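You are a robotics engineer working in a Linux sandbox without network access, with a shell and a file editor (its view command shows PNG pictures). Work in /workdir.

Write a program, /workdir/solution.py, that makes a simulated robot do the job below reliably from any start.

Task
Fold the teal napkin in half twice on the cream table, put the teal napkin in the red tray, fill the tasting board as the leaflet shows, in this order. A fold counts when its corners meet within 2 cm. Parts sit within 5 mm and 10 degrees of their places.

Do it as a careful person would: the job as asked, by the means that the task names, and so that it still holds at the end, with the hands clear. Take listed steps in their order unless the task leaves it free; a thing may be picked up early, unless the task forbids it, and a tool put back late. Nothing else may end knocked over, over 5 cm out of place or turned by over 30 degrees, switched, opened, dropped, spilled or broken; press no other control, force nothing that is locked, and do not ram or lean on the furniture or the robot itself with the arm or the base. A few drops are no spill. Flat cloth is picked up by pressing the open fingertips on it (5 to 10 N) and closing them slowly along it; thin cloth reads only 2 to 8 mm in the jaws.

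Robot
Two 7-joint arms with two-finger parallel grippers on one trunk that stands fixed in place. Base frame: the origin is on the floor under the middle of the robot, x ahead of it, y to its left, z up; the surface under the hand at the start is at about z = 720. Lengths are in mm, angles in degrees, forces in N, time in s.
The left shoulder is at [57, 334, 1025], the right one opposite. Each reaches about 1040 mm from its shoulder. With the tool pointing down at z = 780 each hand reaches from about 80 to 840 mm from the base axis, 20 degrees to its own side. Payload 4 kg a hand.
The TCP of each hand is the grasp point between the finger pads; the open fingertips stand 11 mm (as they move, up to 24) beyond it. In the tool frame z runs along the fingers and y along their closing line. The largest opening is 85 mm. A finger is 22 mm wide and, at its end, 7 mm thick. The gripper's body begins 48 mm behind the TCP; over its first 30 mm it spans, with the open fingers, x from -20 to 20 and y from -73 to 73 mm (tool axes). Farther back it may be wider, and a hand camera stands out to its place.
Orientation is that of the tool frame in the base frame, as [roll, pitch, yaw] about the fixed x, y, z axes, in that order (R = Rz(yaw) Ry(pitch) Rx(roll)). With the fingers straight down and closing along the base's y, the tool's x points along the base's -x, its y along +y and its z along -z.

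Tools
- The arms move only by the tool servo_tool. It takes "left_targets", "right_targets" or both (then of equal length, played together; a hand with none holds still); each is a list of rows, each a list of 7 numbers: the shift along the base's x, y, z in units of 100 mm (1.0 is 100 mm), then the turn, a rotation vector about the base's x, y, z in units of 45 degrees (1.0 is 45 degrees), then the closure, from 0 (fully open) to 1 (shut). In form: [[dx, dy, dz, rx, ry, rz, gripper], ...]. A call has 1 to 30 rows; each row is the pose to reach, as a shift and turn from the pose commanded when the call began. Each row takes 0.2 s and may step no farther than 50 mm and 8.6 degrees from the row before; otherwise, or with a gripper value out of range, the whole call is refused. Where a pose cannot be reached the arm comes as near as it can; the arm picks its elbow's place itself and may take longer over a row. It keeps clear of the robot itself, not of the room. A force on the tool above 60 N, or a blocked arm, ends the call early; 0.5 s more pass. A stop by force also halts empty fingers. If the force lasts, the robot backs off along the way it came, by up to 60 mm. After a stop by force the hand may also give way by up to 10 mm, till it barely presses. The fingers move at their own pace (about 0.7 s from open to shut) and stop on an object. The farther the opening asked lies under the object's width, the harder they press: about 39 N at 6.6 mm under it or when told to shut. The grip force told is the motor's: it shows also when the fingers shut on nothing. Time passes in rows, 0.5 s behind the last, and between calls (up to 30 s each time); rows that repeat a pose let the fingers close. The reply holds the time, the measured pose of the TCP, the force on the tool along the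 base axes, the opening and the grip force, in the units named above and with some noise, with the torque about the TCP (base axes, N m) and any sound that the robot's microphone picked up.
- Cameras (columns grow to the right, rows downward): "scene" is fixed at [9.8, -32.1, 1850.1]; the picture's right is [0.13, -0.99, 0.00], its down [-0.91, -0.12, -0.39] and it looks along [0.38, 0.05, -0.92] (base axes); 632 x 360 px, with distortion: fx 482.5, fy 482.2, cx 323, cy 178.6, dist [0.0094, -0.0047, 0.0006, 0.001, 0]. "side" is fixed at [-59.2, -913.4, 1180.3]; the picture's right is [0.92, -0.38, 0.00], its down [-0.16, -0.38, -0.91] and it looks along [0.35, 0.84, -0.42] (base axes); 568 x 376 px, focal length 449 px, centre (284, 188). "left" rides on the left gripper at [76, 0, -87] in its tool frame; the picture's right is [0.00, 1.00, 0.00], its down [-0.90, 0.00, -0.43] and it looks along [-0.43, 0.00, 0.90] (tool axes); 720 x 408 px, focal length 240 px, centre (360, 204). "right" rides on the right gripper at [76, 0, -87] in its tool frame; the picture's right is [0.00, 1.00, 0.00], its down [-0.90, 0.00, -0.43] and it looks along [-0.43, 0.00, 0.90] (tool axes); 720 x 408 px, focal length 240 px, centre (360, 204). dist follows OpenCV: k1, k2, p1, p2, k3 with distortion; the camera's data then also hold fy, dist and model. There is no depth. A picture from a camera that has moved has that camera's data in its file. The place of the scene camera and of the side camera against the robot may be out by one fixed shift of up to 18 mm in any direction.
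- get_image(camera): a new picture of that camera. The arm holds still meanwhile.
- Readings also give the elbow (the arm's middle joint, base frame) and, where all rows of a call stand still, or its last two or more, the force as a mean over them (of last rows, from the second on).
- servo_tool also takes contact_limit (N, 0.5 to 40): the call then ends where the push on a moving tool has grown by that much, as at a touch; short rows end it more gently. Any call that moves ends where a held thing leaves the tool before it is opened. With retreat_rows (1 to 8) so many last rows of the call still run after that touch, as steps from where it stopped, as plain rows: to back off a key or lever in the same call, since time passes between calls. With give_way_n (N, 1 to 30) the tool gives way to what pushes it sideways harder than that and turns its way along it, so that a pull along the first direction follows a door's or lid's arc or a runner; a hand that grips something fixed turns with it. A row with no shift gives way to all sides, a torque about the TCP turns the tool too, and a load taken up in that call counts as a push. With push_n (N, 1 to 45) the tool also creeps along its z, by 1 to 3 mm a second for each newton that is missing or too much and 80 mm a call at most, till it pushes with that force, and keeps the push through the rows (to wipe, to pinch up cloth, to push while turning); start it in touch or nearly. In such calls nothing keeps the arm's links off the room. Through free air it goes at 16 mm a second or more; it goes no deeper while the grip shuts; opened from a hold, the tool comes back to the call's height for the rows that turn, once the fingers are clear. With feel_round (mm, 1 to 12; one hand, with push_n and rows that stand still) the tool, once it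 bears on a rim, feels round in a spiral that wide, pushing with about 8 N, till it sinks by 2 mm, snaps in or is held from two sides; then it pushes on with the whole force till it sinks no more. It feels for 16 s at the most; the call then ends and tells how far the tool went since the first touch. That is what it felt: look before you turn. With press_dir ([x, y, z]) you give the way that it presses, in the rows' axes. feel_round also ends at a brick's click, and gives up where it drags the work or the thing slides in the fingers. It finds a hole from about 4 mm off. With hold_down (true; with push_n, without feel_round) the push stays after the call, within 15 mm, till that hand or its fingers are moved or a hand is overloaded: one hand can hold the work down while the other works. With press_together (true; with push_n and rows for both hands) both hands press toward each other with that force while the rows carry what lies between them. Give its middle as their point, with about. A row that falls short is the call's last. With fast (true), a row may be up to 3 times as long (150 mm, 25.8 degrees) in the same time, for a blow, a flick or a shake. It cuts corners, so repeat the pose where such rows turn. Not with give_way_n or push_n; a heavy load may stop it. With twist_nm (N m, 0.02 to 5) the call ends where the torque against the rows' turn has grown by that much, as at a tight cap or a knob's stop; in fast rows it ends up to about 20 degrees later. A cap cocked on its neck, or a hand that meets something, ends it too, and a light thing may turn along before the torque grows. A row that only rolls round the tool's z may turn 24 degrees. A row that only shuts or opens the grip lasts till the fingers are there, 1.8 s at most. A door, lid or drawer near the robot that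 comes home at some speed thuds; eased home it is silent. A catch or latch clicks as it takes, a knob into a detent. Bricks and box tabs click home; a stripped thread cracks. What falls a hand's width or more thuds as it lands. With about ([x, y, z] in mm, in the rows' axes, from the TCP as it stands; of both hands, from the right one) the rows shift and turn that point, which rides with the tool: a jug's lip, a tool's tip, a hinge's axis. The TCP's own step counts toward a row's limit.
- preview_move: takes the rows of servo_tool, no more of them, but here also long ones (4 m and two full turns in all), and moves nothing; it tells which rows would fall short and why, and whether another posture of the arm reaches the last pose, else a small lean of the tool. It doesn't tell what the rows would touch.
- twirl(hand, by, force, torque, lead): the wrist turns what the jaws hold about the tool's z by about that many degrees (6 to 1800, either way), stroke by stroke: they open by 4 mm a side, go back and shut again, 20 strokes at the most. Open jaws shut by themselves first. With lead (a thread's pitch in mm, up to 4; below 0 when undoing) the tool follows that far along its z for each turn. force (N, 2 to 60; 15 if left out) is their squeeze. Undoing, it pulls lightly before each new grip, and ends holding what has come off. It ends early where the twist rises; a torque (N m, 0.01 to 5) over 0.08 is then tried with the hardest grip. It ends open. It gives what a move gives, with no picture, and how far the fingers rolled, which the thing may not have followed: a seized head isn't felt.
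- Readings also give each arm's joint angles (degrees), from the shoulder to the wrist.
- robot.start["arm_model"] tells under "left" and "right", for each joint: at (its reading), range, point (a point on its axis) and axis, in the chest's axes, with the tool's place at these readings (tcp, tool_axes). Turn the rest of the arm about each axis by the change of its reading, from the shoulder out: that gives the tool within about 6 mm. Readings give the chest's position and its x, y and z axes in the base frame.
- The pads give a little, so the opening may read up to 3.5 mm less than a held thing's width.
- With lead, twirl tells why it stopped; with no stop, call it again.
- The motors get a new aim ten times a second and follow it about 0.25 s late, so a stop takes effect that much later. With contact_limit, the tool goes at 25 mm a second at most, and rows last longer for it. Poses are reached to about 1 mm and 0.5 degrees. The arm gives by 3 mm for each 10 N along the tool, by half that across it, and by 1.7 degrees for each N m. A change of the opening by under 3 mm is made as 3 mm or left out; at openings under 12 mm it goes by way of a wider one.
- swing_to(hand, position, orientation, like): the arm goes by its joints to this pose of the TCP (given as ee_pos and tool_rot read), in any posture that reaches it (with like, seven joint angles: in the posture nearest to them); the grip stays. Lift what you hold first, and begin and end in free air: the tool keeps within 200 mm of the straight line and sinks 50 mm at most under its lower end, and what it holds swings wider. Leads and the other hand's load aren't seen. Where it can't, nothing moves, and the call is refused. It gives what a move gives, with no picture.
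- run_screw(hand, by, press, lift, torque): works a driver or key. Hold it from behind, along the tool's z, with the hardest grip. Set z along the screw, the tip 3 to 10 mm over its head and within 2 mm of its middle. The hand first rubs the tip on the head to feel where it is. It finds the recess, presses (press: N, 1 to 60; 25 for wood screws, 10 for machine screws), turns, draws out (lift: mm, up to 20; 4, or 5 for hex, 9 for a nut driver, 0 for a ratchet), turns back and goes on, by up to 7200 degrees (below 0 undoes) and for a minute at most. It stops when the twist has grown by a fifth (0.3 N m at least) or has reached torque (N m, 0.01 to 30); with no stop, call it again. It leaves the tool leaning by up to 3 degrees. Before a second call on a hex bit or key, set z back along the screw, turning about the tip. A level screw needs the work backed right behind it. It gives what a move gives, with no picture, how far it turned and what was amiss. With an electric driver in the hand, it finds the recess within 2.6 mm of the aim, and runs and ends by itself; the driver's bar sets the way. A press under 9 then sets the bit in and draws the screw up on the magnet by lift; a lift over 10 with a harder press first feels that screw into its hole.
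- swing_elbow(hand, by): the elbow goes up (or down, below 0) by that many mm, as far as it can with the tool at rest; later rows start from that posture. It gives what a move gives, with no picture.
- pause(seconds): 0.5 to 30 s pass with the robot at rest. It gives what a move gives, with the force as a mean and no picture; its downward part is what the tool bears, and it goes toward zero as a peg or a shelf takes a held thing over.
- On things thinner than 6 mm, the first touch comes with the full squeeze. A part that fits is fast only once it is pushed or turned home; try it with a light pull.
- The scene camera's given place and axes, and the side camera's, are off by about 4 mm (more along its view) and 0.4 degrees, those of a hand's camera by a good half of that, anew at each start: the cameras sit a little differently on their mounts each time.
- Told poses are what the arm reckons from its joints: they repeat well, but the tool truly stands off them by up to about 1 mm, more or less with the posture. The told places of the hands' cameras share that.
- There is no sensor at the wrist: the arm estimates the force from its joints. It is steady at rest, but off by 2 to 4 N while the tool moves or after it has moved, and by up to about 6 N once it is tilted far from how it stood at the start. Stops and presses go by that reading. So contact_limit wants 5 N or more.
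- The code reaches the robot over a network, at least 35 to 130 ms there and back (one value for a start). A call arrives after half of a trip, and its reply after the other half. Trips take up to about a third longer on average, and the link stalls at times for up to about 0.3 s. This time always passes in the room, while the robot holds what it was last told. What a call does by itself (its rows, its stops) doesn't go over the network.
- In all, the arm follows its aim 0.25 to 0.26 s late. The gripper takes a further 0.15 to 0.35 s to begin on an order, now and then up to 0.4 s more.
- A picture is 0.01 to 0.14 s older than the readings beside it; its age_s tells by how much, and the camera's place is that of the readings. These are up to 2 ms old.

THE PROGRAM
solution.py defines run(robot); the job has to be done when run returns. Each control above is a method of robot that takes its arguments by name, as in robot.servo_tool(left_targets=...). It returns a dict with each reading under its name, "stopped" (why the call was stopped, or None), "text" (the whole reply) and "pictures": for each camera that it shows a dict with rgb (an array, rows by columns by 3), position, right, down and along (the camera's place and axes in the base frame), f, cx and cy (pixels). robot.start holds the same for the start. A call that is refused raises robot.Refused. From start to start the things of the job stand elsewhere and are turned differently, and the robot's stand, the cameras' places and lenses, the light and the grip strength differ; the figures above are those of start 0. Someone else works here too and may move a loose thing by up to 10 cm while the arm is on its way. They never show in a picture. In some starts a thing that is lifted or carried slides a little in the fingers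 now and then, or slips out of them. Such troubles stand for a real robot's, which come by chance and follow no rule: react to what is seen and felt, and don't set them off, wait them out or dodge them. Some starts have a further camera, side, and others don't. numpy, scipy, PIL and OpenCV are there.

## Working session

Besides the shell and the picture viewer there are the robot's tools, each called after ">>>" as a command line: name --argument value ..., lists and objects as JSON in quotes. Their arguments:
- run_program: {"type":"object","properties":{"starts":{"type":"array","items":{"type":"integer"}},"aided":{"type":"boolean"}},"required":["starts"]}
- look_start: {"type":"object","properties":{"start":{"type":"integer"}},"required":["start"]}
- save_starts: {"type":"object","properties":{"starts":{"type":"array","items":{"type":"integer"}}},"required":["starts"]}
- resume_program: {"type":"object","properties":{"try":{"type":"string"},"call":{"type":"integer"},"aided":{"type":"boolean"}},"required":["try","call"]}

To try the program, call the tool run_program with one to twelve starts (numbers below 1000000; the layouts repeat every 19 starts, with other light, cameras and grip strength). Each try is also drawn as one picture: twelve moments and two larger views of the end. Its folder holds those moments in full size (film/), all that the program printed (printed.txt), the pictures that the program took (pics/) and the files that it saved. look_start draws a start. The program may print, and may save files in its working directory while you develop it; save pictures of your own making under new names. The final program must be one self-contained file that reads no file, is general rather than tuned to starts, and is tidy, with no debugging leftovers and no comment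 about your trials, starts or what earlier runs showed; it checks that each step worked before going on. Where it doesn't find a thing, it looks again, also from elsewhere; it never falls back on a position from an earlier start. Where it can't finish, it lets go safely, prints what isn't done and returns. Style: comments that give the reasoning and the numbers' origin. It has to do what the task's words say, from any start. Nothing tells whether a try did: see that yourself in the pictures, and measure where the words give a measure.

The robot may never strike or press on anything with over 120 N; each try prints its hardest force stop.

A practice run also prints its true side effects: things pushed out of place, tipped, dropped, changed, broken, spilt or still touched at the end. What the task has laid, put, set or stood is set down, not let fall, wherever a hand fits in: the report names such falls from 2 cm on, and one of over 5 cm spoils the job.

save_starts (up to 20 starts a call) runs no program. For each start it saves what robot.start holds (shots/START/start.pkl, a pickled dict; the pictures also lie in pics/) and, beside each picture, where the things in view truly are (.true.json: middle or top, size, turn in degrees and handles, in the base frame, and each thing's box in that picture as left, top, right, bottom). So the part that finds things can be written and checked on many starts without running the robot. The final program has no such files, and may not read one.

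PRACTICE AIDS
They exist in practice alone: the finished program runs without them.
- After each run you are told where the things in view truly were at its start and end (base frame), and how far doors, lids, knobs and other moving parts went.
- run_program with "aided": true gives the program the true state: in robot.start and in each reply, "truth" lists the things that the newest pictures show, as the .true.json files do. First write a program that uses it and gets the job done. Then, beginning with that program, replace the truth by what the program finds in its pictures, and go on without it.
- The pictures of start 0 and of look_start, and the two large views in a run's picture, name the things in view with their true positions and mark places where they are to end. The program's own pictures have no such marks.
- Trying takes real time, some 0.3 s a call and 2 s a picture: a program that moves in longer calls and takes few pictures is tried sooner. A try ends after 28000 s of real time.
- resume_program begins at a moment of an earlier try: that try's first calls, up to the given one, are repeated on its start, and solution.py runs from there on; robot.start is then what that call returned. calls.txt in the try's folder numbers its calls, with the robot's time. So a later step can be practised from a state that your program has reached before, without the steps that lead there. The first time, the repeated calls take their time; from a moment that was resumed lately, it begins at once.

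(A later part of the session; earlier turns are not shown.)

```bash
cd /workdir; cat src/b_room.py src/c_find.py
```

```text
# -------------------------------------------------------------------- room

TABLE = 720.0        # height of the table top
TIP = 24.0           # fingertips beyond the TCP at openings under 40 mm
FLAVOURS = ("vanilla", "strawberry", "chocolate")   # the leaflet's order, from left to right


class Box:
    """An upright prism on the table: a turned rectangle, its outline grown by `radius`, `height` mm tall."""

    def __init__(self, centre, yaw, size, height, radius=0.0):
        self.centre, self.yaw, self.size = np.array(centre[:2], float), float(yaw), np.array(size, float)
        self.height, self.radius = height, radius

    @property
    def axes(self):
        return np.array([heading(self.yaw), heading(self.yaw + 90)])

    def place(self, local):
        return self.centre + np.asarray(local, float) @ self.axes

    def local(self, xy):
        return (np.asarray(xy, float)[..., :2] - self.centre) @ self.axes.T

    def corners(self):
        return self.place(np.array([[-1, -1], [1, -1], [1, 1], [-1, 1]]) * self.size / 2)

    def distance(self, points):
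        """From places (x, y) to the footprint, below 0 inside it; from places (x, y, z) to the solid."""
        points = np.asarray(points, float)
        over = np.abs(self.local(points)) - self.size / 2
        flat = np.linalg.norm(np.maximum(over, 0), axis=-1) + np.minimum(over.max(-1), 0) - self.radius
        if points.shape[-1] == 2:
            return flat
        above = points[..., 2] - TABLE - self.height
        return np.where(above > 0, np.hypot(np.maximum(flat, 0), above), np.maximum(flat, above))


def hand_balls(pose):
    """Balls (centres, radii) that enclose a hand, with its camera and wrist."""
    half, reach = pose.opening / 2, tip_reach(pose.opening)
    balls = [(0, 0, z, 48) for z in (-100, -150, -200, -250, -310)]
    balls += [(76, 0, -87, 27), (55, 25, -195, 36), (55, -25, -195, 36), (-55, 0, -140, 25)]
    for side in (1, -1):
        balls += [(x, side * (half + 3.5), reach - z, 5) for x in (-6, 6) for z in (5, 15, 25)]
        balls += [(0, side * (half + 12), reach - 45, 15), (0, side * (0.5 * half + 33), reach - 65, 17),
                  (0, side * (0.2 * half + 46), -68, 20)]
    balls = np.array(balls, float)
    return pose.p + balls[:, :3] @ pose.axes.T, balls[:, 3]


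def hands_gap(one, other):
    (p, r), (q, s) = hand_balls(one), hand_balls(other)
    return float(np.min(np.linalg.norm(p[:, None] - q, axis=2) - r[:, None] - s))


class Room:
    """What is known to stand on the table."""

    def __init__(self):
        self.table = None
        self.things = {}            # name: Box
        self.slots = dict(SLOTS)    # the pegs that are still in the rack

    @property
    def near_edge(self):
        """The x of the table's edge on the robot's side."""
        return self.table.corners()[0, 0]

    def solids(self, without=()):
        solids = []
        for name, box in self.things.items():
            if name == "leaflet":
                # It leans back, so it is taken as a flight of steps.
                for i in range(8):
                    step = Box(box.place([box.size[0] * i / 16, 0]), box.yaw, box.size * [1 - i / 8, 1], 0)
                    step.height = box.height * (i + 1) / 8
                    solids.append(step)
            elif name == "tray" and name not in without:
                solids += [Box(box.place(112 * heading(90 * k)), box.yaw + 90 * k, (6, 226), box.height) for k in range(4)]
            elif name not in without:
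                solids.append(box)
        return solids

    def gap(self, points, without=()):
        return np.min([np.full(np.shape(points)[:-1], 999.0)] + [box.distance(points) for box in self.solids(without)], axis=0)

    def hand_gap(self, pose, without=()):
        centres, radii = hand_balls(pose)
        wall = self.table.corners()[1, 0] - centres[:, 0]
        return float(np.min(np.minimum(self.gap(centres, without), wall) - radii))


class Job:
    """The arms, the room, and the moves that need both."""

    def __init__(self, arms, room):
        self.arms, self.room = arms, room
        self.loads = {}   # for a hand that carries a part: how far that hangs below the TCP, and its radius

    def leaning(self, hand, point, beyond, yaw, opening, level=False):
        """The pose that has `point` on its axis, `beyond` mm past the TCP, and leans only as far as reach needs.

        With `level` it leans about the closing line alone, so that both fingertips stay equally high.
        """
        way = unit(self.arms.overreach(hand, Pose(point + beyond * UP, yaw))[:2])
        if level:
            way = heading(yaw) * np.sign(heading(yaw) @ way)
        for degrees in range(0, 46, 3):
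            pose = Pose(point, yaw, way * degrees, opening)
            pose.p = point - beyond * pose.axes[:, 2]
            if self.arms.reaches(hand, pose):
                break
        return pose

    def fingertips_at(self, hand, point, yaw, opening, level=False):
        return self.leaning(hand, point, TIP, yaw, opening, level)

    def in_reach(self, hand, pose):
        """The pose, leaning about its fingertips if the arm could not reach it otherwise."""
        if self.arms.reaches(hand, pose):
            return pose
        return self.fingertips_at(hand, pose.p + TIP * pose.axes[:, 2], pose.yaw, pose.opening)

    def camera_over(self, hand, xy, height, yaw):
        """A pose whose camera is `height` above the table and has xy in the middle of what the fingers leave free."""
        # The camera is 76 mm to the side of the TCP and 87 mm above it; that middle is 9 degrees off the tool's axis.
        return self.leaning(hand, at(xy + (76 - 0.15 * height) * heading(yaw), TABLE), height - 87, yaw, FULL_OPEN)

    def gap(self, hand, pose, without=()):
        """A pose's clearance from the room and, less a margin, from the other hand."""
        return min(self.room.hand_gap(pose, without), hands_gap(pose, self.arms.pose(OTHER[hand])) - 20)

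    def route(self, hand, goal, without=()):
        """The way up, across and down to `goal`, high enough for the hand and for its load."""
        now, (below, load_radius) = self.arms.pose(hand), self.loads.get(hand, (0.0, 0.0))
        if hand in self.loads:
            goal = goal.but(opening=now.opening)
        start, end = now.but(p=at(now.p, 0), opening=goal.opening), goal.but(p=at(goal.p, 0))
        way = [start.towards(end, t) for t in np.linspace(0, 1, 25)]
        centres, radii = map(np.concatenate, zip(*map(hand_balls, way)))
        centres = np.concatenate([centres, [pose.p - below * UP for pose in way]])
        radii = np.concatenate([radii, np.full(len(way), load_radius)])
        height = max(now.p[2], goal.p[2])
        while height < 1080 and np.min(self.room.gap(centres + height * UP, without) - radii) < 15:
            height += 10
        start, end = (pose.shifted(height * UP) for pose in (start, end))
        if hand not in self.loads:
            start, end = (pose if self.arms.wrist_bend(hand, pose) < 105 else pose.but(lean=(0, 0)) for pose in (start, end))
        return [pose.shifted(-self.arms.overreach(hand, pose)) for pose in (start, end)] + [goal]

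    def travel(self, hand, goal, without=()):
        """Goes to `goal`; if the other hand is idle and near the way, that one is parked first."""
        start, end, goal = self.route(hand, goal, without)
        other = self.arms.pose(OTHER[hand])
        if OTHER[hand] not in self.loads and other.opening > 30 and other.p[2] > TABLE + 120:
            if min(hands_gap(pose, other) for pose in (start.towards(end, 0.5), end, goal)) < 70:
                self.park(OTHER[hand])
        self.go({hand: [start, end, goal]}, step=32 if hand in self.loads else 45)

    def go(self, ways, **options):
        stopped = self.arms.move(ways, **options)
        if stopped:
            raise Setback(stopped)

    @staticmethod
    def retry(action, recover, times=3):
        for attempt in range(times):
            try:
                if attempt:
                    recover()
                return action()
            except Setback as why:
                dbg.log('SETBACK', why)  #D
                reason = str(why)
        raise GiveUp(reason)

    def lift(self, hand):
        """Takes a hand straight up, out of whatever it was at; unless it has a load, it opens a little first."""
        now = self.arms.pose(hand)
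        if hand not in self.loads:
            now.opening = min(max(self.arms.width(hand) + 15, now.opening), FULL_OPEN)
            self.arms.move({hand: now}, rest=2)
        if now.p[2] < TABLE + 180:
            self.arms.move({hand: now.shifted(70 * UP)}, step=20)

    def straighten(self, hand):
        """Brings an arm that is in free air to its usual posture, with the elbow up."""
        side = 1 if hand == "left" else -1
        self.arms.call("swing_to", hand=hand, position=[340, side * 400 - 70, 1050], orientation=[180, 0, -90 * side],
                       like=[0, 20, -10, 90, 5, 70, 80])
        self.arms.unwrap_yaw(hand)

    def view(self, hand, xy, height, yaw):
        """A picture of a place from above; since it tells where it was taken, the arm need not get all the way."""
        try:
            self.travel(hand, self.camera_over(hand, xy, height, yaw))
        except Setback:
            if self.arms.pose(hand).p[2] < TABLE + 150:
                raise
        return self.arms.picture(hand)

    def park(self, hand):
        """Takes a hand up and to its own side, out of the other arm's way and of its camera's view."""
        side = 1 if hand == "left" else -1
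        goal = Pose([340, side * 400 - 70, 1050], side * 90)
        if norm(self.arms.pose(hand).p - goal.p) > 20 and self.arms.move({hand: self.route(hand, goal)}, step=45):
            self.lift(hand)
            self.straighten(hand)


# ------------------------------------------------------------------ models
# A model lists groups of points, in the thing's own axes and from the table up, with the shade that each group shows.
# The sizes were measured in pictures of the parts.

BOARD_TOP, TASTER_TOP, RACK_TOP, RACK_FLOOR = 20.0, 59.0, 29.0, 7.0
WELLS = dict(zip(FLAVOURS, [(-8, 88), (-8, 8), (-8, -72)]))
HOLES = {(30, 108): "number", (30, 54): "spoon", (30, -26): "spoon", (30, -106): "spoon"}
Peg = namedtuple("Peg", "length thickness width end bore squeeze_to depth")
PEGS = {   # end and bore are the radii of its lower end and of its hole; a wafer is brittle, so it gets a light grip
    "number": Peg(88, 9, 28, 3.2, 5.0, 2.0, 14.0), "spoon": Peg(88, 3, 18, 0.0, 3.9, 0.0, 14.0),
    "wafer": Peg(70, 10, 10, 3.2, 5.5, 7.0, 23.0)}
SLOTS = {y: kind for y, kind in zip(range(-120, 121, 40), ["number"] + 3 * ["spoon"] + 3 * ["wafer"])}
SHAPES = {   # footprint, height and rounding
    "table": ((610, 1290), 0, 0), "board": ((96, 245), BOARD_TOP, 0), "rack": ((50, 275), 95, 0),
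    "leaflet": ((193, 420), 265, 0), "tray": ((210, 210), 20, 10), **{name: ((0, 0), 60, 25) for name in FLAVOURS},
}


def lattice(xs, ys, zs):
    return np.array([(x, y, z) for x in xs for y in ys for z in zs], float)


def rings(centres, radii, z, count=8):
    return np.array([at(np.add(centre, r * heading(360 * i / count + 20 * r)), z)
                     for centre in centres for r in radii for i in range(count)])


def frames(size, offsets, z, count=4):
    """Points along a rectangle's edges, moved outwards by each of the offsets."""
    (a, b), along = np.divide(size, 2), np.linspace(-0.8, 0.8, count)
    return np.concatenate([points for d in offsets
                           for points in (lattice((-a - d, a + d), b * along, [z]), lattice(a * along, (-b - d, b + d), [z]))])


def peg_points(kind, place, foot):
    """Points on a peg that stands at `place` with its foot at that height."""
    across, heights = {"number": ((-11, 11), (62, 72, 85)), "spoon": ((-5, 0, 5), (66, 75, 84)),
                       "wafer": ((-2, 2), (42, 50, 58, 66))}[kind]
    return lattice([place[0]], np.add(place[1], across), np.add(foot, heights))


def model(name, slots=SLOTS):
    size = SHAPES[name][0]
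    if name == "table":
        def near(insets):
            return lattice(np.subtract(insets, size[0] / 2), np.linspace(-600, 600, 21), [0])
        return [("edge", near((-1, 1))), ("not edge", near((5, 10, 25))), ("vanilla", near((3, 10, 25))),
                ("edge", frames(size, (-6, 0, 6), 0, 16)), ("not edge", frames(size, (-20,), 0, 12))]
    if name == "board":
        return [("wood", frames(size, (-1.5, -4, -12), BOARD_TOP)), ("not wood", frames(size, (2, 7, 16), BOARD_TOP))]
    if name == "tray":
        return [("red", frames((228, 228), (-1.5, -4, -12, -40), 20, 8)), ("not red", frames((228, 228), (1.5, 4, 12), 20, 8))]
    if name == "leaflet":
        def face(ys):
            return np.array([(193 * (t - 0.5), y, 265 * t) for t in np.linspace(0.02, 0.5, 10) for y in ys])
        return [("edge", face((-212, -208))), ("white", face((-204, -200))), ("not edge", face((-202,))),
                ("edge", lattice((-98, -95), np.linspace(-200, 200, 20), [0]))]
    if name == "rack":
        pegs = [(kind, np.concatenate([peg_points(kind, (0, y), RACK_FLOOR) for y in slots if slots[y] == kind]))
                for kind in sorted(set(slots.values()))]
        rim = np.arange(-130, 131, 20)
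        return pegs + [("white", lattice((-22, -14, 14, 22), rim, [RACK_TOP])), ("not white", lattice((-40,), rim, [0])),
                       ("not white", np.concatenate([rings([(0, y) for y in SLOTS], [1.5], RACK_TOP, 3)]))]
    return [("dark", rings([(0, 0)], (1.5, 3.5), TASTER_TOP, 4)), (name, rings([(0, 0)], (10, 14), TASTER_TOP - 5)),
            ("edge", rings([(0, 0)], (24,), 33, 16)), ("not edge", rings([(0, 0)], (12,), TASTER_TOP - 5))]


def rate(views, groups, centres, yaw):
    """How well a model fits the views at each of the centres: the geometric mean of its groups' fits."""
    if len(centres) > 20000:   # OpenCV samples fewer than 2^15 rows at a time
        return np.concatenate([rate(views, groups, part, yaw) for part in np.array_split(centres, 2)])
    rating = np.ones(len(centres))
    for shade, points in groups:
        turned = np.column_stack([Box((0, 0), yaw, (0, 0), 0).place(points[:, :2]), TABLE + points[:, 2]])
        places = np.column_stack([centres, np.zeros(len(centres))])[:, None] + turned
        fit, seen = sum(view.sample(places, np.dstack([view.shade(shade), view.shows(shade)])).sum(1) for view in views).T
        rating *= fit / np.maximum(seen, 0.4 * len(points)) + 0.01   # a group that is mostly hidden proves little
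    return rating ** (1 / len(groups))


def match(views, name, centre, reach, yaw=0.0, turn=0.0, slots=SLOTS, allowed=None):
    """The best placing of a thing within `reach` (along x and y) of a centre and `turn` of a yaw, and its rating."""
    groups, (size, height, radius) = model(name, slots), SHAPES[name]
    step, reach = (12.0 if name in ("board", "tray") else 4.0), np.ones(2) * reach
    swing = np.degrees(step / max(norm(size) / 2, 1))
    while True:
        xs, ys = (step * np.arange(-n, n + 1) for n in np.ceil(reach / step))
        centres = np.asarray(centre, float)[:2] + np.stack(np.meshgrid(xs, ys), -1).reshape(-1, 2)
        yaws = yaw + swing * np.arange(-np.ceil(turn / swing), np.ceil(turn / swing) + 1)
        ratings = np.array([rate(views, groups, centres, angle) for angle in yaws]) * (allowed(centres) if allowed else 1)
        i, j = np.unravel_index(np.argmax(ratings), ratings.shape)
        centre, yaw = centres[j], yaws[i]
        if step < 0.6:
            return Box(centre, yaw, size, height, radius), float(ratings[i, j])
        reach, turn, step, swing = np.full(2, 1.3 * step), 1.3 * swing * (turn > 0), step / 3, swing / 3


class Scout:
    """Finds things with the hands' cameras and keeps the room up to date."""

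    SURE = {"table": 0.5, "leaflet": 0.4, "board": 0.7, "tray": 0.7, "rack": 0.65, **dict.fromkeys(FLAVOURS, 0.5)}
    TURN = {"board": 20, "rack": 20, "tray": 45}

    def __init__(self, job):
        self.job, self.arms, self.room = job, job.arms, job.room

    def spot(self, name, views, centre, reach, turn=None):
        """Notes where a thing is if the views show it within reach of a centre; tells whether they do."""
        room = self.room

        def free(centres):   # the leaflet has pictures of tasters, and the rack has dark spots
            others = [room.things[other] for other in ("leaflet", "rack") if other in room.things]
            return np.all([box.distance(centres) > 12 for box in others] + [room.table.distance(centres) < -12], axis=0)

        box, rating = match(views, name, centre, reach, room.things[name].yaw if name in room.things else 0.0,
                            self.TURN.get(name, 0) if turn is None else turn, room.slots, free if name in FLAVOURS else None)
        dbg.found(name, box, rating)  #D
        if rating > self.SURE[name]:
            room.things[name] = box
        return rating > self.SURE[name]

    def search(self, name, centre=None):
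        """Looks for a thing round the place where it should be: from two sides, then from higher up and farther."""
        hand = "right" if name == "tray" else "left"
        centre = self.room.things[name].centre if centre is None else centre
        self.job.park(OTHER[hand])
        for height, yaw, aside, reach in ((340, 180, 50, 130), (450, 90, 120, 250), (450, 180, 140, 380)):
            yaw = yaw if hand == "left" else -yaw
            # The picture is wide but not tall, so the two views lie one behind the other.
            views = [self.job.view(hand, centre + side * aside * heading(yaw), height, yaw) for side in (1, -1)]
            if self.spot(name, views, centre, reach):
                return
        raise GiveUp(f"the {name} is not to be seen")

    def confirm(self, name, view):
        """Finds a thing more exactly in a close view, which also shows whether someone has moved it."""
        box = self.room.things[name]
        if not self.spot(name, [view], box.centre, 8, min(self.TURN.get(name, 0), 2)):
            raise Setback(f"the {name} was not where it had been")
        return self.room.things[name]

    def survey(self):
        """Finds everything; gives the middle of the napkin. The first views are from above the tallest things."""
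        arms, room, views = self.arms, self.room, {hand: [] for hand in HANDS}
        self.job.straighten("left")
        for left, right in ((330, -400), (130, -230)):
            self.job.go({"left": Pose([400, left, 1050], 90), "right": Pose([450, right, 1050], -90)}, step=45)
            for hand in HANDS:
                views[hand].append(arms.picture(hand))
        everywhere = views["left"] + views["right"]
        room.table, rating = match(everywhere, "table", (580, -75), 180)
        dbg.found("table", room.table, rating)  #D
        if rating < self.SURE["table"]:
            raise GiveUp("the table is not to be seen")
        for name, hand, local, reach in (("leaflet", "left", (190, 380), (50, 120)), ("board", "left", (-100, 300), (170, 250)),
                                         ("rack", "left", (40, 300), (130, 200)), ("tray", "right", (0, -300), (200, 250))):
            if not self.spot(name, views[hand], room.table.place(local), reach):
                self.search(name, room.table.place(local))
        self.job.retry(lambda: self.calibrate("right", "tray", 400), lambda: self.search("tray"))
        self.job.retry(lambda: self.calibrate("left", "board", 215), lambda: self.search("board"))
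        behind = room.things["board"].place((140, -20))
        close = [self.job.view("left", behind + [0, y], 400, 180) for y in (120, -120)]
        for name in FLAVOURS:
            if not self.spot(name, close, behind, (230, 380)):
                self.search(name, behind)
        return max((Outline(view, room) for view in everywhere + close), key=lambda outline: outline.area * (1 + outline.whole))

    def holes(self, view):
        """For each of the board's small holes that a view shows: its place on the board, and where it is seen."""
        board = self.room.things["board"]
        seen = [(local, view.hole(at(board.place(local), TABLE + BOARD_TOP), PEGS[kind].bore)) for local, kind in HOLES.items()]
        return [(local, place) for local, place in seen if place is not None]

    def calibrate(self, hand, name, height):
        """Finds how far a camera sits off its told place: that error turns with the hand, while a thing stays put."""
        yaws = (25, 205) if hand == "left" else (-90, -270)
        seen = []
        for yaw in yaws:
            view = self.job.view(hand, self.room.things[name].centre, height, yaw)
            box = self.confirm(name, view)
            marks = self.holes(view) if name == "board" else [((0, 0), at(box.centre, TABLE + box.height))]
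            seen += [(view, local, place) for local, place in marks]
        # The unknowns are the thing's shift and turn, and the camera's shift; a slight pull to 0 settles what is not seen.
        rows, errors = [0.05 * np.eye(6)], [np.zeros(6)]
        for view, local, place in seen:
            ray, arm = place - view.position, box.place(local) - box.centre
            moves = view.axes[:, :2] - np.outer(view.axes[:, 2], ray[:2] / ray[2])
            rows.append(np.column_stack([np.eye(2), perp(arm) / 100, -moves.T]))
            errors.append(place[:2] - box.place(local))
        fit = np.linalg.lstsq(np.concatenate(rows), np.concatenate(errors), rcond=None)[0]
        box.centre, box.yaw = box.centre + fit[:2], box.yaw + np.degrees(fit[2] / 100)
        self.arms.lens[hand] += fit[3:]
        dbg.log('lens', hand, fit[3:].round(1), len(seen), np.abs(np.concatenate(rows) @ fit - np.concatenate(errors))[6:].max().round(1)); dbg.found(name, box, 9)  #D
```

```bash
cd /workdir; cat src/a_motion.py src/f_tray.py
```

```text
from collections import namedtuple
from functools import cached_property, partial

import cv2
import numpy as np
from scipy import ndimage, optimize
from scipy.spatial.transform import Rotation

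HANDS = ("left", "right")
OTHER = {"left": "right", "right": "left"}
UP = np.array([0.0, 0.0, 1.0])
FULL_OPEN = 85.0
HAND_CAMERA = np.array([76.0, 0.0, -87.0])   # in the tool's axes


class GiveUp(Exception):
    """A step that cannot be finished; the message says why."""


class Setback(GiveUp):
    """A step that went wrong, but may work when it is tried afresh."""


# ---------------------------------------------------------------- geometry

def unit(v):
    v = np.asarray(v, float)
    return v / max(np.linalg.norm(v), 1e-9)


def norm(v):
    return float(np.linalg.norm(v))


def heading(degrees):
    return np.array([np.cos(np.radians(degrees)), np.sin(np.radians(degrees))])


def bearing(v):
    return float(np.degrees(np.arctan2(v[1], v[0])))


def perp(v):
    return np.array([-v[1], v[0]])


def wrap(angle, period=360.0):
    return (angle + period / 2) % period - period / 2


def at(xy, z):
    return np.array([xy[0], xy[1], z], float)


def tip_reach(opening):
    """How far the fingertips stand beyond the TCP: 11 mm open, 24 mm shut, on the arc of a 57 mm link."""
    return np.sqrt(57.15 ** 2 - (opening / 2 - 5.5) ** 2) - 32.55


# ------------------------------------------------------------------ motion

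class Pose:
    """A hand's aim: TCP, yaw about the vertical, lean and jaw opening.

    At yaw 0 the fingers point down and close along y, and the hand camera looks along +x. The yaw is not wrapped,
    since the last joint is not endless. `lean` is the level direction in which the fingers point, times the
    degrees by which they do so.
    """

    def __init__(self, p, yaw, lean=(0.0, 0.0), opening=FULL_OPEN):
        self.p, self.yaw, self.opening = np.array(p, float), float(yaw), float(opening)
        self.lean = np.array(lean, float)

    def but(self, **changes):
        return Pose(**{**vars(self), **changes})

    def shifted(self, by):
        return self.but(p=self.p + by)

    def turned(self, by):
        """Turned about the vertical, so that what the hand holds upright stays so."""
        return self.but(yaw=self.yaw + by, lean=norm(self.lean) * heading(bearing(self.lean) + by))

    def towards(self, other, t):
        return Pose(**{k: v + t * (getattr(other, k) - v) for k, v in vars(self).items()})

    @property
    def axes(self):
        tilt = Rotation.from_rotvec([self.lean[1], -self.lean[0], 0.0], degrees=True)
        return (tilt * Rotation.from_euler("z", self.yaw, degrees=True)).as_matrix() @ np.diag([-1.0, 1.0, -1.0])


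class Arms:
    """The robot's tools in terms of absolute poses."""

    SHOULDER = {"left": np.array([57.0, 334.0, 1025.0]), "right": np.array([57.0, -334.0, 1025.0])}
    UPPER_ARM, FOREARM, WRIST_BACK = 421.0, 314.0, 310.0   # from the arm model; the last runs from the wrist joint to the TCP
    WRIST_RANGE = (280.0, 715.0)   # shoulder to wrist joint: 260 mm folded up and 734 mm stretched, less margins

    def __init__(self, robot):
        self.robot, self.reply = robot, robot.start
        self.yaw, self.opening = {}, {}
        self.lens = {hand: np.zeros(3) for hand in HANDS}   # how far each camera sits off its told place, in its axes
        for hand in HANDS:
            self.unwrap_yaw(hand)
            self.opening[hand] = min(self.width(hand), FULL_OPEN) if self.squeeze(hand) < 10 else 0.0

    def width(self, hand):
        return self.reply[hand + "_grip_width"]

    def squeeze(self, hand):
        return self.reply[hand + "_finger_force"]

    def force(self, hand):
        return np.array(self.reply.get(hand + "_mean force", self.reply[hand + "_wrist_force"]), float)

    def pose(self, hand):
        """The measured pose, with the opening that was last asked for."""
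        axes = Rotation.from_euler("xyz", self.reply[hand + "_tool_rot"], degrees=True).as_matrix()
        lean = unit(axes[:2, 2]) * np.degrees(np.arccos(np.clip(-axes[2, 2], -1, 1)))
        turn = Pose(np.zeros(3), 0.0, lean).axes.T @ axes
        yaw = self.yaw[hand] + wrap(-bearing(turn[:2, 0]) - self.yaw[hand])
        return Pose(self.reply[hand + "_ee_pos"], yaw, lean, self.opening[hand])

    def overreach(self, hand, pose):
        """The vector by which the wrist would have to lie beyond its range."""
        arm = pose.p - self.WRIST_BACK * pose.axes[:, 2] - self.SHOULDER[hand]
        return unit(arm) * (norm(arm) - np.clip(norm(arm), *self.WRIST_RANGE))

    def wrist_bend(self, hand, pose):
        """The angle between the forearm and the tool when the elbow is up."""
        arm = pose.p - self.WRIST_BACK * pose.axes[:, 2] - self.SHOULDER[hand]
        way, length = unit(arm), np.clip(norm(arm), *self.WRIST_RANGE)
        along = (length ** 2 + self.FOREARM ** 2 - self.UPPER_ARM ** 2) / (2 * length * self.FOREARM)
        forearm = along * way + np.sqrt(1 - along ** 2) * unit(way * way[2] - UP)
        return float(np.degrees(np.arccos(forearm @ pose.axes[:, 2])))

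    def reaches(self, hand, pose):
        return not self.overreach(hand, pose).any() and self.wrist_bend(hand, pose) < 110   # that joint ends at 117

    def middle_yaw(self, hand, place):
        """The yaw at which the last joint is in the middle of its range: the camera then faces the shoulder."""
        return bearing(place[:2] - self.SHOULDER[hand][:2]) + (180.0 if hand == "left" else -180.0)

    def unwrap_yaw(self, hand):
        joint = self.reply[hand + "_joint angles"][6]
        middle = self.middle_yaw(hand, np.array(self.reply[hand + "_ee_pos"]))
        self.yaw[hand] = middle - joint if hand == "left" else middle + joint

    def allowed_yaw(self, hand, place, yaw, period=360.0, near=None):
        """Of the yaws that equal `yaw` up to `period`, the one nearest to `near` that the last joint has room for."""
        middle = self.middle_yaw(hand, place)
        near = self.yaw[hand] if near is None else near
        options = middle + wrap(yaw - middle, period) + period * np.arange(-180 // period - 1, 180 // period + 2)
        return float(min(options, key=lambda y: abs(y - near) + 100 * max(abs(y - middle) - 160, 0)))

    def call(self, tool, **arguments):
        try:
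            self.reply = getattr(self.robot, tool)(**arguments)
        except self.robot.Refused as why:
            raise Setback(f"the robot refused a move: {why}") from None
        return self.reply

    def picture(self, hand):
        return View(self.robot.get_image(camera=hand)["pictures"][hand], self.width(hand), self.lens[hand])

    def play(self, rows, **options):
        """Plays one pose per row for each hand in `rows`; returns why it was stopped, or None."""
        base = {hand: self.pose(hand) for hand in rows}
        count = len(next(iter(rows.values())))
        first = 0
        while first < count:
            # A call takes 30 rows, and its turns must stay under half a revolution to be unambiguous.
            last = first + 1
            while last < min(first + 30, count) and all(abs(rows[h][last].yaw - base[h].yaw) < 150 for h in rows):
                last += 1
            targets = {}
            for hand, poses in rows.items():
                targets[hand + "_targets"] = [self._row(base[hand], pose) for pose in poses[first:last]]
                base[hand] = poses[last - 1]
                self.yaw[hand], self.opening[hand] = base[hand].yaw, base[hand].opening
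            stopped = self.call("servo_tool", **targets, **options)["stopped"]
            if stopped:
                return stopped
            if not options and any(norm(self.pose(hand).p - base[hand].p) > 12 for hand in rows):
                return "the arm fell short of its aim"
            first = last
        return None

    @staticmethod
    def _row(base, pose):
        turn = Rotation.from_matrix(pose.axes @ base.axes.T).as_rotvec(degrees=True)
        closure = np.clip(1 - pose.opening / FULL_OPEN, 0, 1)
        return [float(v) for v in (*(pose.p - base.p) / 100, *turn / 45, closure)]

    def move(self, ways, step=40.0, rest=0, again=True, **options):
        """Moves each hand in `ways` through its poses in straight lines, `step` mm a row, then rests some rows."""
        ways = {hand: way if isinstance(way, list) else [way] for hand, way in ways.items()}
        now = {hand: self.pose(hand) for hand in ways}
        rows = {hand: [] for hand in ways}
        for goals in zip(*ways.values()):
            goals = dict(zip(ways, goals))
            count = 1
            for hand, goal in goals.items():
                turn = np.hypot(goal.yaw - now[hand].yaw, norm(goal.lean - now[hand].lean))
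                count = max(count, int(np.ceil(norm(goal.p - now[hand].p) / step)), int(np.ceil(turn / 7.5)))
            for hand, goal in goals.items():
                rows[hand] += [now[hand].towards(goal, (i + 1) / count) for i in range(count)]
            now = goals
        stopped = self.play({hand: poses + poses[-1:] * rest for hand, poses in rows.items()}, **options)
        if stopped and again and any(words in self.reply["text"] for words in ("would meet", "at its end")):
            # The elbows drift as the hands turn. At their highest, each is on its own side and the wrists are least bent.
            for hand in HANDS:
                self.call("swing_elbow", hand=hand, by=300)
            now = {hand: self.pose(hand) for hand in rows}
            reached = np.argmin(np.sum([[norm(pose.p - now[hand].p) + abs(pose.yaw - now[hand].yaw) for pose in rows[hand]]
                                        for hand in rows], axis=0))
            return self.move({hand: poses[reached:] for hand, poses in rows.items()}, step, rest, False, **options)
        return stopped


# ------------------------------------------------------------------ vision

# Each colour's middle and spread in `tint`, as red less green, blue less green, and green.
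COLOURS = {
    "table": ((0.0, -0.02, -0.1), (0.05, 0.07, 0.6)),
    "white": ((-0.04, 0.17, -0.1), (0.06, 0.1, 0.5)),
    "wood": ((0.26, -0.24, -0.6), (0.14, 0.15, 0.9)),
    "red": ((0.9, 0.07, -1.1), (0.42, 0.25, 1.4)),
    "vanilla": ((0.0, -0.06, 0.0), (0.05, 0.09, 0.4)),
    "strawberry": ((0.3, 0.19, -0.25), (0.17, 0.1, 0.5)),
    "chocolate": ((0.24, -0.03, -1.05), (0.15, 0.1, 0.5)),
    "number": ((0.45, -0.65, -0.4), (0.22, 0.35, 0.6)),
    "wafer": ((0.2, -0.4, -0.5), (0.15, 0.22, 1.0)),
    "spoon": ((-0.8, 0.12, -0.3), (0.45, 0.3, 0.9)),
}


class View:
    """A picture with its camera: goes between pixels and places in the base frame."""

    def __init__(self, picture, opening=None, shift=(0.0, 0.0, 0.0)):
        self.rgb, self.opening, self.shades = np.asarray(picture["rgb"], np.uint8), opening, {}
        self.axes = np.array([picture["right"], picture["down"], picture["along"]], float)
        self.position = np.array(picture["position"], float) + shift @ self.axes
        self.matrix = np.array([[picture["f"], 0, picture["cx"]],
                                [0, picture.get("fy", picture["f"]), picture["cy"]], [0, 0, 1]], float)
        # cx and cy count from the picture's corner, array indices from the middle of the first pixel.
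        self.matrix[:2, 2] -= 0.5
        self.dist = np.array(picture.get("dist", np.zeros(5)), float)

    def pixels(self, points):
        local = (np.asarray(points, float) - self.position) @ self.axes.T
        depth = np.maximum(local[..., 2], 1e-3)
        x, y = np.clip(local[..., 0] / depth, -3, 3), np.clip(local[..., 1] / depth, -3, 3)
        k1, k2, p1, p2, k3 = self.dist
        r2 = x * x + y * y
        radial = 1 + r2 * (k1 + r2 * (k2 + r2 * k3))
        x, y = x * radial + 2 * p1 * x * y + p2 * (r2 + 2 * x * x), y * radial + p1 * (r2 + 2 * y * y) + 2 * p2 * x * y
        return np.stack([self.matrix[0, 2] + self.matrix[0, 0] * x, self.matrix[1, 2] + self.matrix[1, 1] * y], -1)

    def rays(self, pixels):
        pixels = np.asarray(pixels, float)
        flat = cv2.undistortPoints(pixels.reshape(-1, 1, 2), self.matrix, self.dist).reshape(pixels.shape)
        return np.concatenate([flat, np.ones_like(flat[..., :1])], -1) @ self.axes

    def on_plane(self, pixels, z):
        """The x and y at which the pixels' rays meet the level plane at height z."""
        rays = self.rays(pixels)
        return self.position[:2] + rays[..., :2] * ((z - self.position[2]) / np.minimum(rays[..., 2:], -1e-3))

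    def sample(self, points, image=None):
        """The picture (or an image of its size) at an array of places; 0 outside it."""
        where = self.pixels(points).astype(np.float32)
        return cv2.remap(self.rgb if image is None else image, where[..., 0], where[..., 1], cv2.INTER_LINEAR)

    @cached_property
    def clear(self):
        """1 where the picture shows the room, 0 where a hand camera sees its own fingers."""
        rows, columns = np.indices(self.rgb.shape[:2])
        if self.opening is None:
            return np.ones(rows.shape, np.float32)
        # The fingertips are 120 mm from the lens, so 2 px to the mm; their links slope away down the picture.
        aside = np.abs(columns - self.matrix[0, 2]) - self.opening
        tips = 222 + 15 * (self.opening / FULL_OPEN) ** 3
        fingers = (aside > -10) & (rows > tips + 0.5 * np.maximum(aside - 45, 0))
        return (~fingers & (rows < 365)).astype(np.float32)

    @cached_property
    def logs(self):
        """Log of red, green and blue: differences of these do not change with the brightness."""
        return np.log(cv2.GaussianBlur(self.rgb.astype(np.float32), (0, 0), 0.7) + 8)

    @cached_property
    def tint(self):
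        """`logs` less those of the table, which takes out the light's and the camera's colour cast."""
        logs = self.logs[::6, ::6]
        places = self.on_plane(6.0 * np.moveaxis(np.indices(logs.shape[:2])[::-1], 0, -1), TABLE)
        red, blue = logs[..., 0] - logs[..., 1], logs[..., 2] - logs[..., 1]
        cream = (self.clear[::6, ::6] > 0) & (logs[..., 1] > np.log(70)) & (np.abs(red - 0.08) < 0.2) & (blue > -0.55)
        cream &= (np.abs(places[..., 0] - 540) < 270) & (np.abs(places[..., 1]) < 550)
        return self.logs - (np.median(logs[cream], axis=0) if cream.sum() > 30 else np.float32([5.25, 5.2, 5.0]))

    @cached_property
    def teal(self):
        """About 0.85 on teal things and 0.25 in their sheen; 0.1 on grey ones, 0 on the table."""
        return self.tint @ np.array([-1, 0.5, 0.5], np.float32)

    def shade(self, name):
        """How well, from 0 to 1, each pixel fits a colour, an "edge" or a small "dark" spot, or does "not"."""
        if name not in self.shades:
            green = self.tint[..., 1]
            if name.startswith("not "):
                fit = 1 - self.shade(name[4:])
            elif name == "dark":
                disc = cv2.getStructuringElement(cv2.MORPH_ELLIPSE, (25, 25))
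                fit = cv2.morphologyEx(green, cv2.MORPH_BLACKHAT, disc) / 0.5 - 0.2
            elif name == "edge":
                smooth = cv2.GaussianBlur(self.tint, (0, 0), 1.0)
                fit = cv2.morphologyEx(smooth, cv2.MORPH_GRADIENT, np.ones((3, 3))).max(-1) / 0.09 - 0.35
            else:
                middle, spread = np.float32(COLOURS[name])
                colour = np.stack([self.tint[..., 0] - green, self.tint[..., 2] - green, green], -1)
                fit = 2 - np.sum(((colour - middle) / spread) ** 2, axis=-1)
            self.shades[name] = np.clip(fit, 0, 1) * self.shows(name)
        return self.shades[name]

    def shows(self, name):
        """1 where a shade can be judged; the napkin may hide the red of the tray."""
        return self.clear * (self.teal < 0.2) if name.endswith("red") else self.clear

    def hole(self, mouth, radius, within=6.0):
        """Where the dark hole lies that is expected at the place `mouth`; None if there is none."""
        steps = np.arange(-within - radius - 3, within + radius + 3.1, 0.2)
        patch = mouth + np.stack(np.meshgrid(steps, steps, [0.0], indexing="ij"), -1)[:, :, 0]
        light, clear = self.sample(patch, self.logs[..., 0]), self.sample(patch, self.clear)
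        reach = round((radius + 2.5) / 0.2)
        distance = 0.2 * np.hypot(*np.mgrid[-reach:reach + 1, -reach:reach + 1])
        inside, around = distance < radius, (distance >= radius) & (distance < radius + 2.5)
        # One side of a hole's wall is lit. Cutting off the deepest black keeps the other side from pulling the fit over.
        light = np.maximum(light, np.percentile(light, 60) - 0.6)
        contrast = cv2.matchTemplate(light, np.float32(around / around.sum() - inside / inside.sum()), cv2.TM_CCORR)
        contrast[cv2.matchTemplate(clear, np.float32(inside / inside.sum()), cv2.TM_CCORR) < 0.99] = 0
        best = np.unravel_index(np.argmax(contrast), contrast.shape)
        found = patch[best[0] + reach, best[1] + reach]
        dbg.contrast = contrast.max()  #D
        return found if contrast.max() > 0.15 and norm(found - mouth) < within else None

    def peg_end(self, foot, radius):
        """Where a held peg ends that is expected to end at the place `foot`, before bare table; None if nowhere."""
        # Cast on the level of its end, the peg is a band that runs away from the camera.
        towards, steps = unit((self.position - foot)[:2]), np.arange(-18, 18, 0.2)
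        patch = foot[:2] + steps[:, None, None] * towards + steps[None, :, None] * perp(towards)
        tint = self.sample(np.dstack([patch, np.full(patch.shape[:2], foot[2])]), self.tint)
        hue = tint[..., ::2] - tint[..., 1:2]
        band = (np.linalg.norm(hue - np.median(hue, axis=(0, 1)), axis=-1) > 0.15) & (np.abs(steps) < 9)
        last = np.argmax(0.2 * band.sum(1) < 2.6)
        if last < 10:
            return None
        end = band[max(last - 35, 0):last].sum(0)
        dbg.band = 0.2 * end.sum() / 35  #D
        return at(foot[:2] + (steps[last] - radius) * towards + (end @ steps) / end.sum() * perp(towards), foot[2])

    def covered_by(self, box, slanted=False):
        """The pixels that a box takes up; a slanted one is a wedge that rises along its first axis."""
        foot = box.corners()
        points = [at(p, TABLE) for p in foot] + [at(p, TABLE + box.height) for p in (foot[1:3] if slanted else foot)]
        points = np.array([a + t * (b - a) for a in points for b in points for t in np.linspace(0, 0.5, 6)])
        points = points[(points - self.position) @ self.axes[2] > 20]
        mask = np.zeros(self.rgb.shape[:2], np.uint8)
        if len(points) > 2:
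            cv2.fillConvexPoly(mask, cv2.convexHull(self.pixels(points).astype(np.int32)), 1)
        return mask > 0


class Tray:
    """Slides the tray out of the napkin's way and back again, with the right hand."""

    def __init__(self, job, scout):
        self.job, self.arms, self.room, self.scout = job, job.arms, job.room, scout
        self.moved, self.turned = np.zeros(2), 0.0   # by the robot; what someone else does to it is not undone
        self.touched = False   # whether a hand or the napkin may have moved it since it was last seen

    def look(self):
        self.job.park("left")
        old = self.room.things["tray"]
        if not self.scout.spot("tray", [self.job.view("right", old.centre, 370, -90)], old.centre, 25, 8):
            self.scout.search("tray")
        new = self.room.things["tray"]
        if self.touched:
            self.moved, self.turned = self.moved + new.centre - old.centre, self.turned + new.yaw - old.yaw
        self.touched = False
        return new

    def slide(self, by, turn, napkin):
        """Shuts the fingers on the middle of a wall that is handy and far from the napkin, and draws the tray along."""
        tray, options = self.room.things["tray"], []
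        for k in range(4):
            out = heading(tray.yaw + 90 * k)
            place = tray.centre + 112 * out
            yaw = self.arms.allowed_yaw("right", place, bearing(out) + 90, 180, self.arms.middle_yaw("right", place) + 40)
            pose = self.job.fingertips_at("right", at(place, TABLE + 8), yaw, 30.0)
            end = pose.turned(turn).shifted(at(by + 112 * (heading(bearing(out) + turn) - out), 0))
            cost = 3 * norm(pose.lean) + max(190 - norm(place - napkin), 0) + 0.05 * norm(place - self.arms.SHOULDER["right"][:2])
            options.append((cost + 100 * (not self.arms.reaches("right", end)), pose, end))
        pose, end = min(options, key=lambda option: option[0])[1:]
        self.job.travel("right", pose.shifted(30 * UP))
        self.touched = True
        self.job.go({"right": pose}, step=6, contact_limit=10)
        self.job.go({"right": pose.but(opening=0.0)}, rest=3)
        self.arms.move({"right": end.but(opening=0.0)}, step=25)
        now = self.arms.pose("right").but(opening=30.0)
        self.arms.move({"right": now}, rest=2)
        tray.centre, tray.yaw, self.moved, self.turned = tray.centre + by, tray.yaw + turn, self.moved + by, self.turned + turn
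        self.job.go({"right": now.shifted(70 * UP)})

    def bring(self, need, napkin):
        """Slides the tray until the shift and the turn that `need` gives are small; tells whether it had to."""
        for attempt in range(4):
            self.look()
            by, turn = need()
            if norm(by) < 20 + 5 * attempt and abs(turn) < 12:
                return attempt > 0
            try:
                self.slide(by, turn, napkin)
            except Setback as why:
                dbg.log('SETBACK', why)  #D
                self.job.lift("right")
        raise GiveUp("the tray would not slide to its place")

    def put_back(self, napkin):
        self.bring(lambda: (-self.moved, -self.turned), napkin)

    def clear_away(self, area, napkin):
        """Takes a short shift that keeps the tray on the table, in easy reach, and 110 mm or at least 45 mm from an area."""
        def need():
            tray, shifts = self.room.things["tray"], lattice(np.arange(-250, 151, 10), np.arange(-450, 1, 10), [0])[:, :2]
            rim = tray.place(frames((230, 230), [0], 0, 9)[:, :2] * 1.02)
            rims, far = rim + shifts[:, None], np.maximum(tray.centre[0] + shifts[:, 0] - 570, 0)
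            overhang = np.maximum(self.room.table.distance(rims).max(1) - max(self.room.table.distance(rim).max(), -20), 0)
            gap = area.distance(rims).min(1)
            near = 4 * np.maximum(45 - gap, 0) + np.maximum(110 - gap, 0)
            return shifts[np.argmin(np.linalg.norm(shifts, axis=1) + 2 * (near + far) + 30 * overhang)], 0.0

        return self.bring(need, napkin)

    def keep_clear(self, area, outline):
        """Clears the tray away again if the picture of the napkin shows red in the area; tells whether it did."""
        places = area.place(lattice(*(np.arange(-half - 25, half + 26, 10) for half in area.size / 2), [0])[:, :2])
        red = outline.view.sample(np.column_stack([places, np.full(len(places), TABLE + 12)])[None], outline.view.shade("red"))
        slid = red.sum() > 8 and self.clear_away(area, outline.centre)
        self.touched |= self.room.things["tray"].distance(outline.points).min() < 0
        return slid
```

```bash
cd /workdir; cat ss.py; python3 ss.py 069 101 103 104 105 108 109 | cut -c1-220
```

```text
"""ss.py RUN starts: compact story of the spread"""
import sys,re,ast,numpy as np,glob
run=sys.argv[1]
starts=sys.argv[2:] or sorted([d.split('start')[-1] for d in glob.glob(f'runs/{run}_start*')],key=int)
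for s in starts:
    out=[]; L=open(f'runs/{run}_start{s}/log.txt').read().split('\n')
    for i,l in enumerate(L):
        if l.startswith('FLAT'): out.append('FLAT'+l.split()[1].split('.')[0]); break
        m=re.match(r'\s*([\d.]+) (?:#\d+ )?(\w+)(?: (\[\[.*\]\]) d (\d+) (\d+) (\d+) (\d+) x (\d+) (\d+))?',l)
        if m and m[2] in('look','fan','tent','trailed','pulled'):
            a=re.search(r'area ([\d.]+)',L[i+1]); t=f'\n  {float(m[1]):.0f} ' if m[2]=='look' else ''
            if m[3]: out.append(t+m[2]+(f'({a[1]})' if a else '')+(f'x{m[8]}/{m[9]}' if m[2] in('fan','tent') else '[%s %s %s %s]'%m.groups()[3:7]))
            else: out.append(t+m[2]+(f'({a[1]})' if a else ''))
        elif ' pinch ' in l: out.append(l.split()[1][0].upper()+l.split(' op ')[1].split()[0].split('.')[0]+':'+l.split(' w ')[1].split()[0])
        elif l.startswith(('  hem','  tip','  flat')): out.append(' '.join(l.split()[:1]+(l.split()[1:] if 'flat' in l else [])))
        elif l.startswith(('SETB','GIVE','STOP','TEXT','LIM')): out.append('!'+l[8:50])
    print(s,*out)
101 
  125 look(0.21)[107 85 114 173] R34:2.0 fan(0.38)x431/51 L46:2.4 hem tent(0.39)x402/64 !no second corner shows 
  215 look(0.40)[281 196 142 287] R34:2.0 fan(0.32)x391/25 L34:1.7 tip tent(0.45)x397/209 L46:2.0 flat False -1.0 trailed[136 270 284 280] 
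  345 look(0.71)[135 263 290 298] R46:2.0 L46:2.0 flat True 1.0 trailed[282 297 290 276] 
  420 look(0.95)[280 296 303 295] !
103 
  100 look(0.23)[108 75 150 140] R34:1.9 fan(0.37)x402/83 L34:1.5 tip tent(0.54)x420/43 L46:1.9 flat False -1.0 trailed[298 203 294 221] 
  217 look(0.78)[305 218 293 225] R46:2.2 L46:3.7 flat True -1.0 trailed[285 281 308 247] 
  299 look(0.86)[293 305 307 256] R46:1.9 L46:1.9 flat True 1.0 trailed[300 277 298 308] 
  390 look(0.96)[306 295 293 306] pulled[314 305 308 312] 
  426 look(0.99)[309 302 307 311] !
104 
  103 look(0.23)[121 63 144 165] R34:2.1 fan(0.39)x438/103 L46:2.1 hem tent(0.59)x403/115 L46:2.1 flat False -1.0 trailed[296 235 299 298] 
  231 look(0.93)[312 254 299 303] R46:2.1 L46:2.1 flat True 1.0 trailed[317 256 272 275] 
  312 look(0.91)[316 274 282 293] R46:2.1 L46:2.1 flat True 1.0 trailed[317 279 280 275] 
  390 look(0.95)[316 302 286 294] pulled[317 309 298 308] 
  420 look(0.99)[317 310 294 301] !
105 
  72 look(0.24)[109 152 170 164] R34:1.9 fan(0.35)x326/155 !the first grip was not on a corner 
  126 look(0.24)[128 125 73 172] R34:2.5 fan(0.43)x286/109 !the first grip was not on a corner 
  197 look(0.37)[33 201 109 133] R34:1.9 fan(0.29)x425/49 L46:1.6 hem tent(0.59)x395/110 L46:1.9 flat False -1.0 trailed[287 297 227 261] 
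  320 look(0.85)[304 291 226 261] R46:1.9 L46:1.9 flat True 1.0 trailed[277 284 311 306] 
  385 look(0.96)[291 297 310 303] pulled[310 313 313 306] 
  422 look(1.01)[305 309 312 307] !
108 
  100 look(0.28)[110 99 157 184] R34:2.1 fan(0.46)x404/60 L34:1.7 tip tent(0.51)x438/31 L46:2.1 flat False -1.0 trailed[287 268 287 286] 
  222 look(0.53)[298 272 300 297] R34:2.1 fan(0.38)x336/19 !the first grip was not on a corner 
  280 look(0.24)[94 102 109 96] R34:3.1 fan(0.34)x299/43 !the first grip was not on a corner 
  355 look(0.19)[26 144 170 77] R34:0.0 R44:2.3 fan(0.30)x375/27 L34:2.1 tip tent(0.43)x379/69 L46:0.8 L56:2.1 flat False -1.0 trailed[297 174 281 244] 
  505 look(0.63)[299 165 289 242] !
109 
  70 look(0.21)[106 112 176 139] R34:1.9 fan(0.42)x425/107 L46:1.3 L51:2.4 hem tent(0.49)x426/148 L46:2.9 L38:1.3 L48:1.9 flat False -1.0 trailed[285 293 299 278] 
  260 look(0.94)[307 295 298 279] R46:1.9 L46:4.5 flat True 1.0 trailed[288 292 286 300] 
  351 look(0.96)[304 293 289 299] R46:1.9 L46:1.9 flat True 1.0 trailed[287 289 286 302] 
  421 look(0.96)[311 293 285 301] !
```

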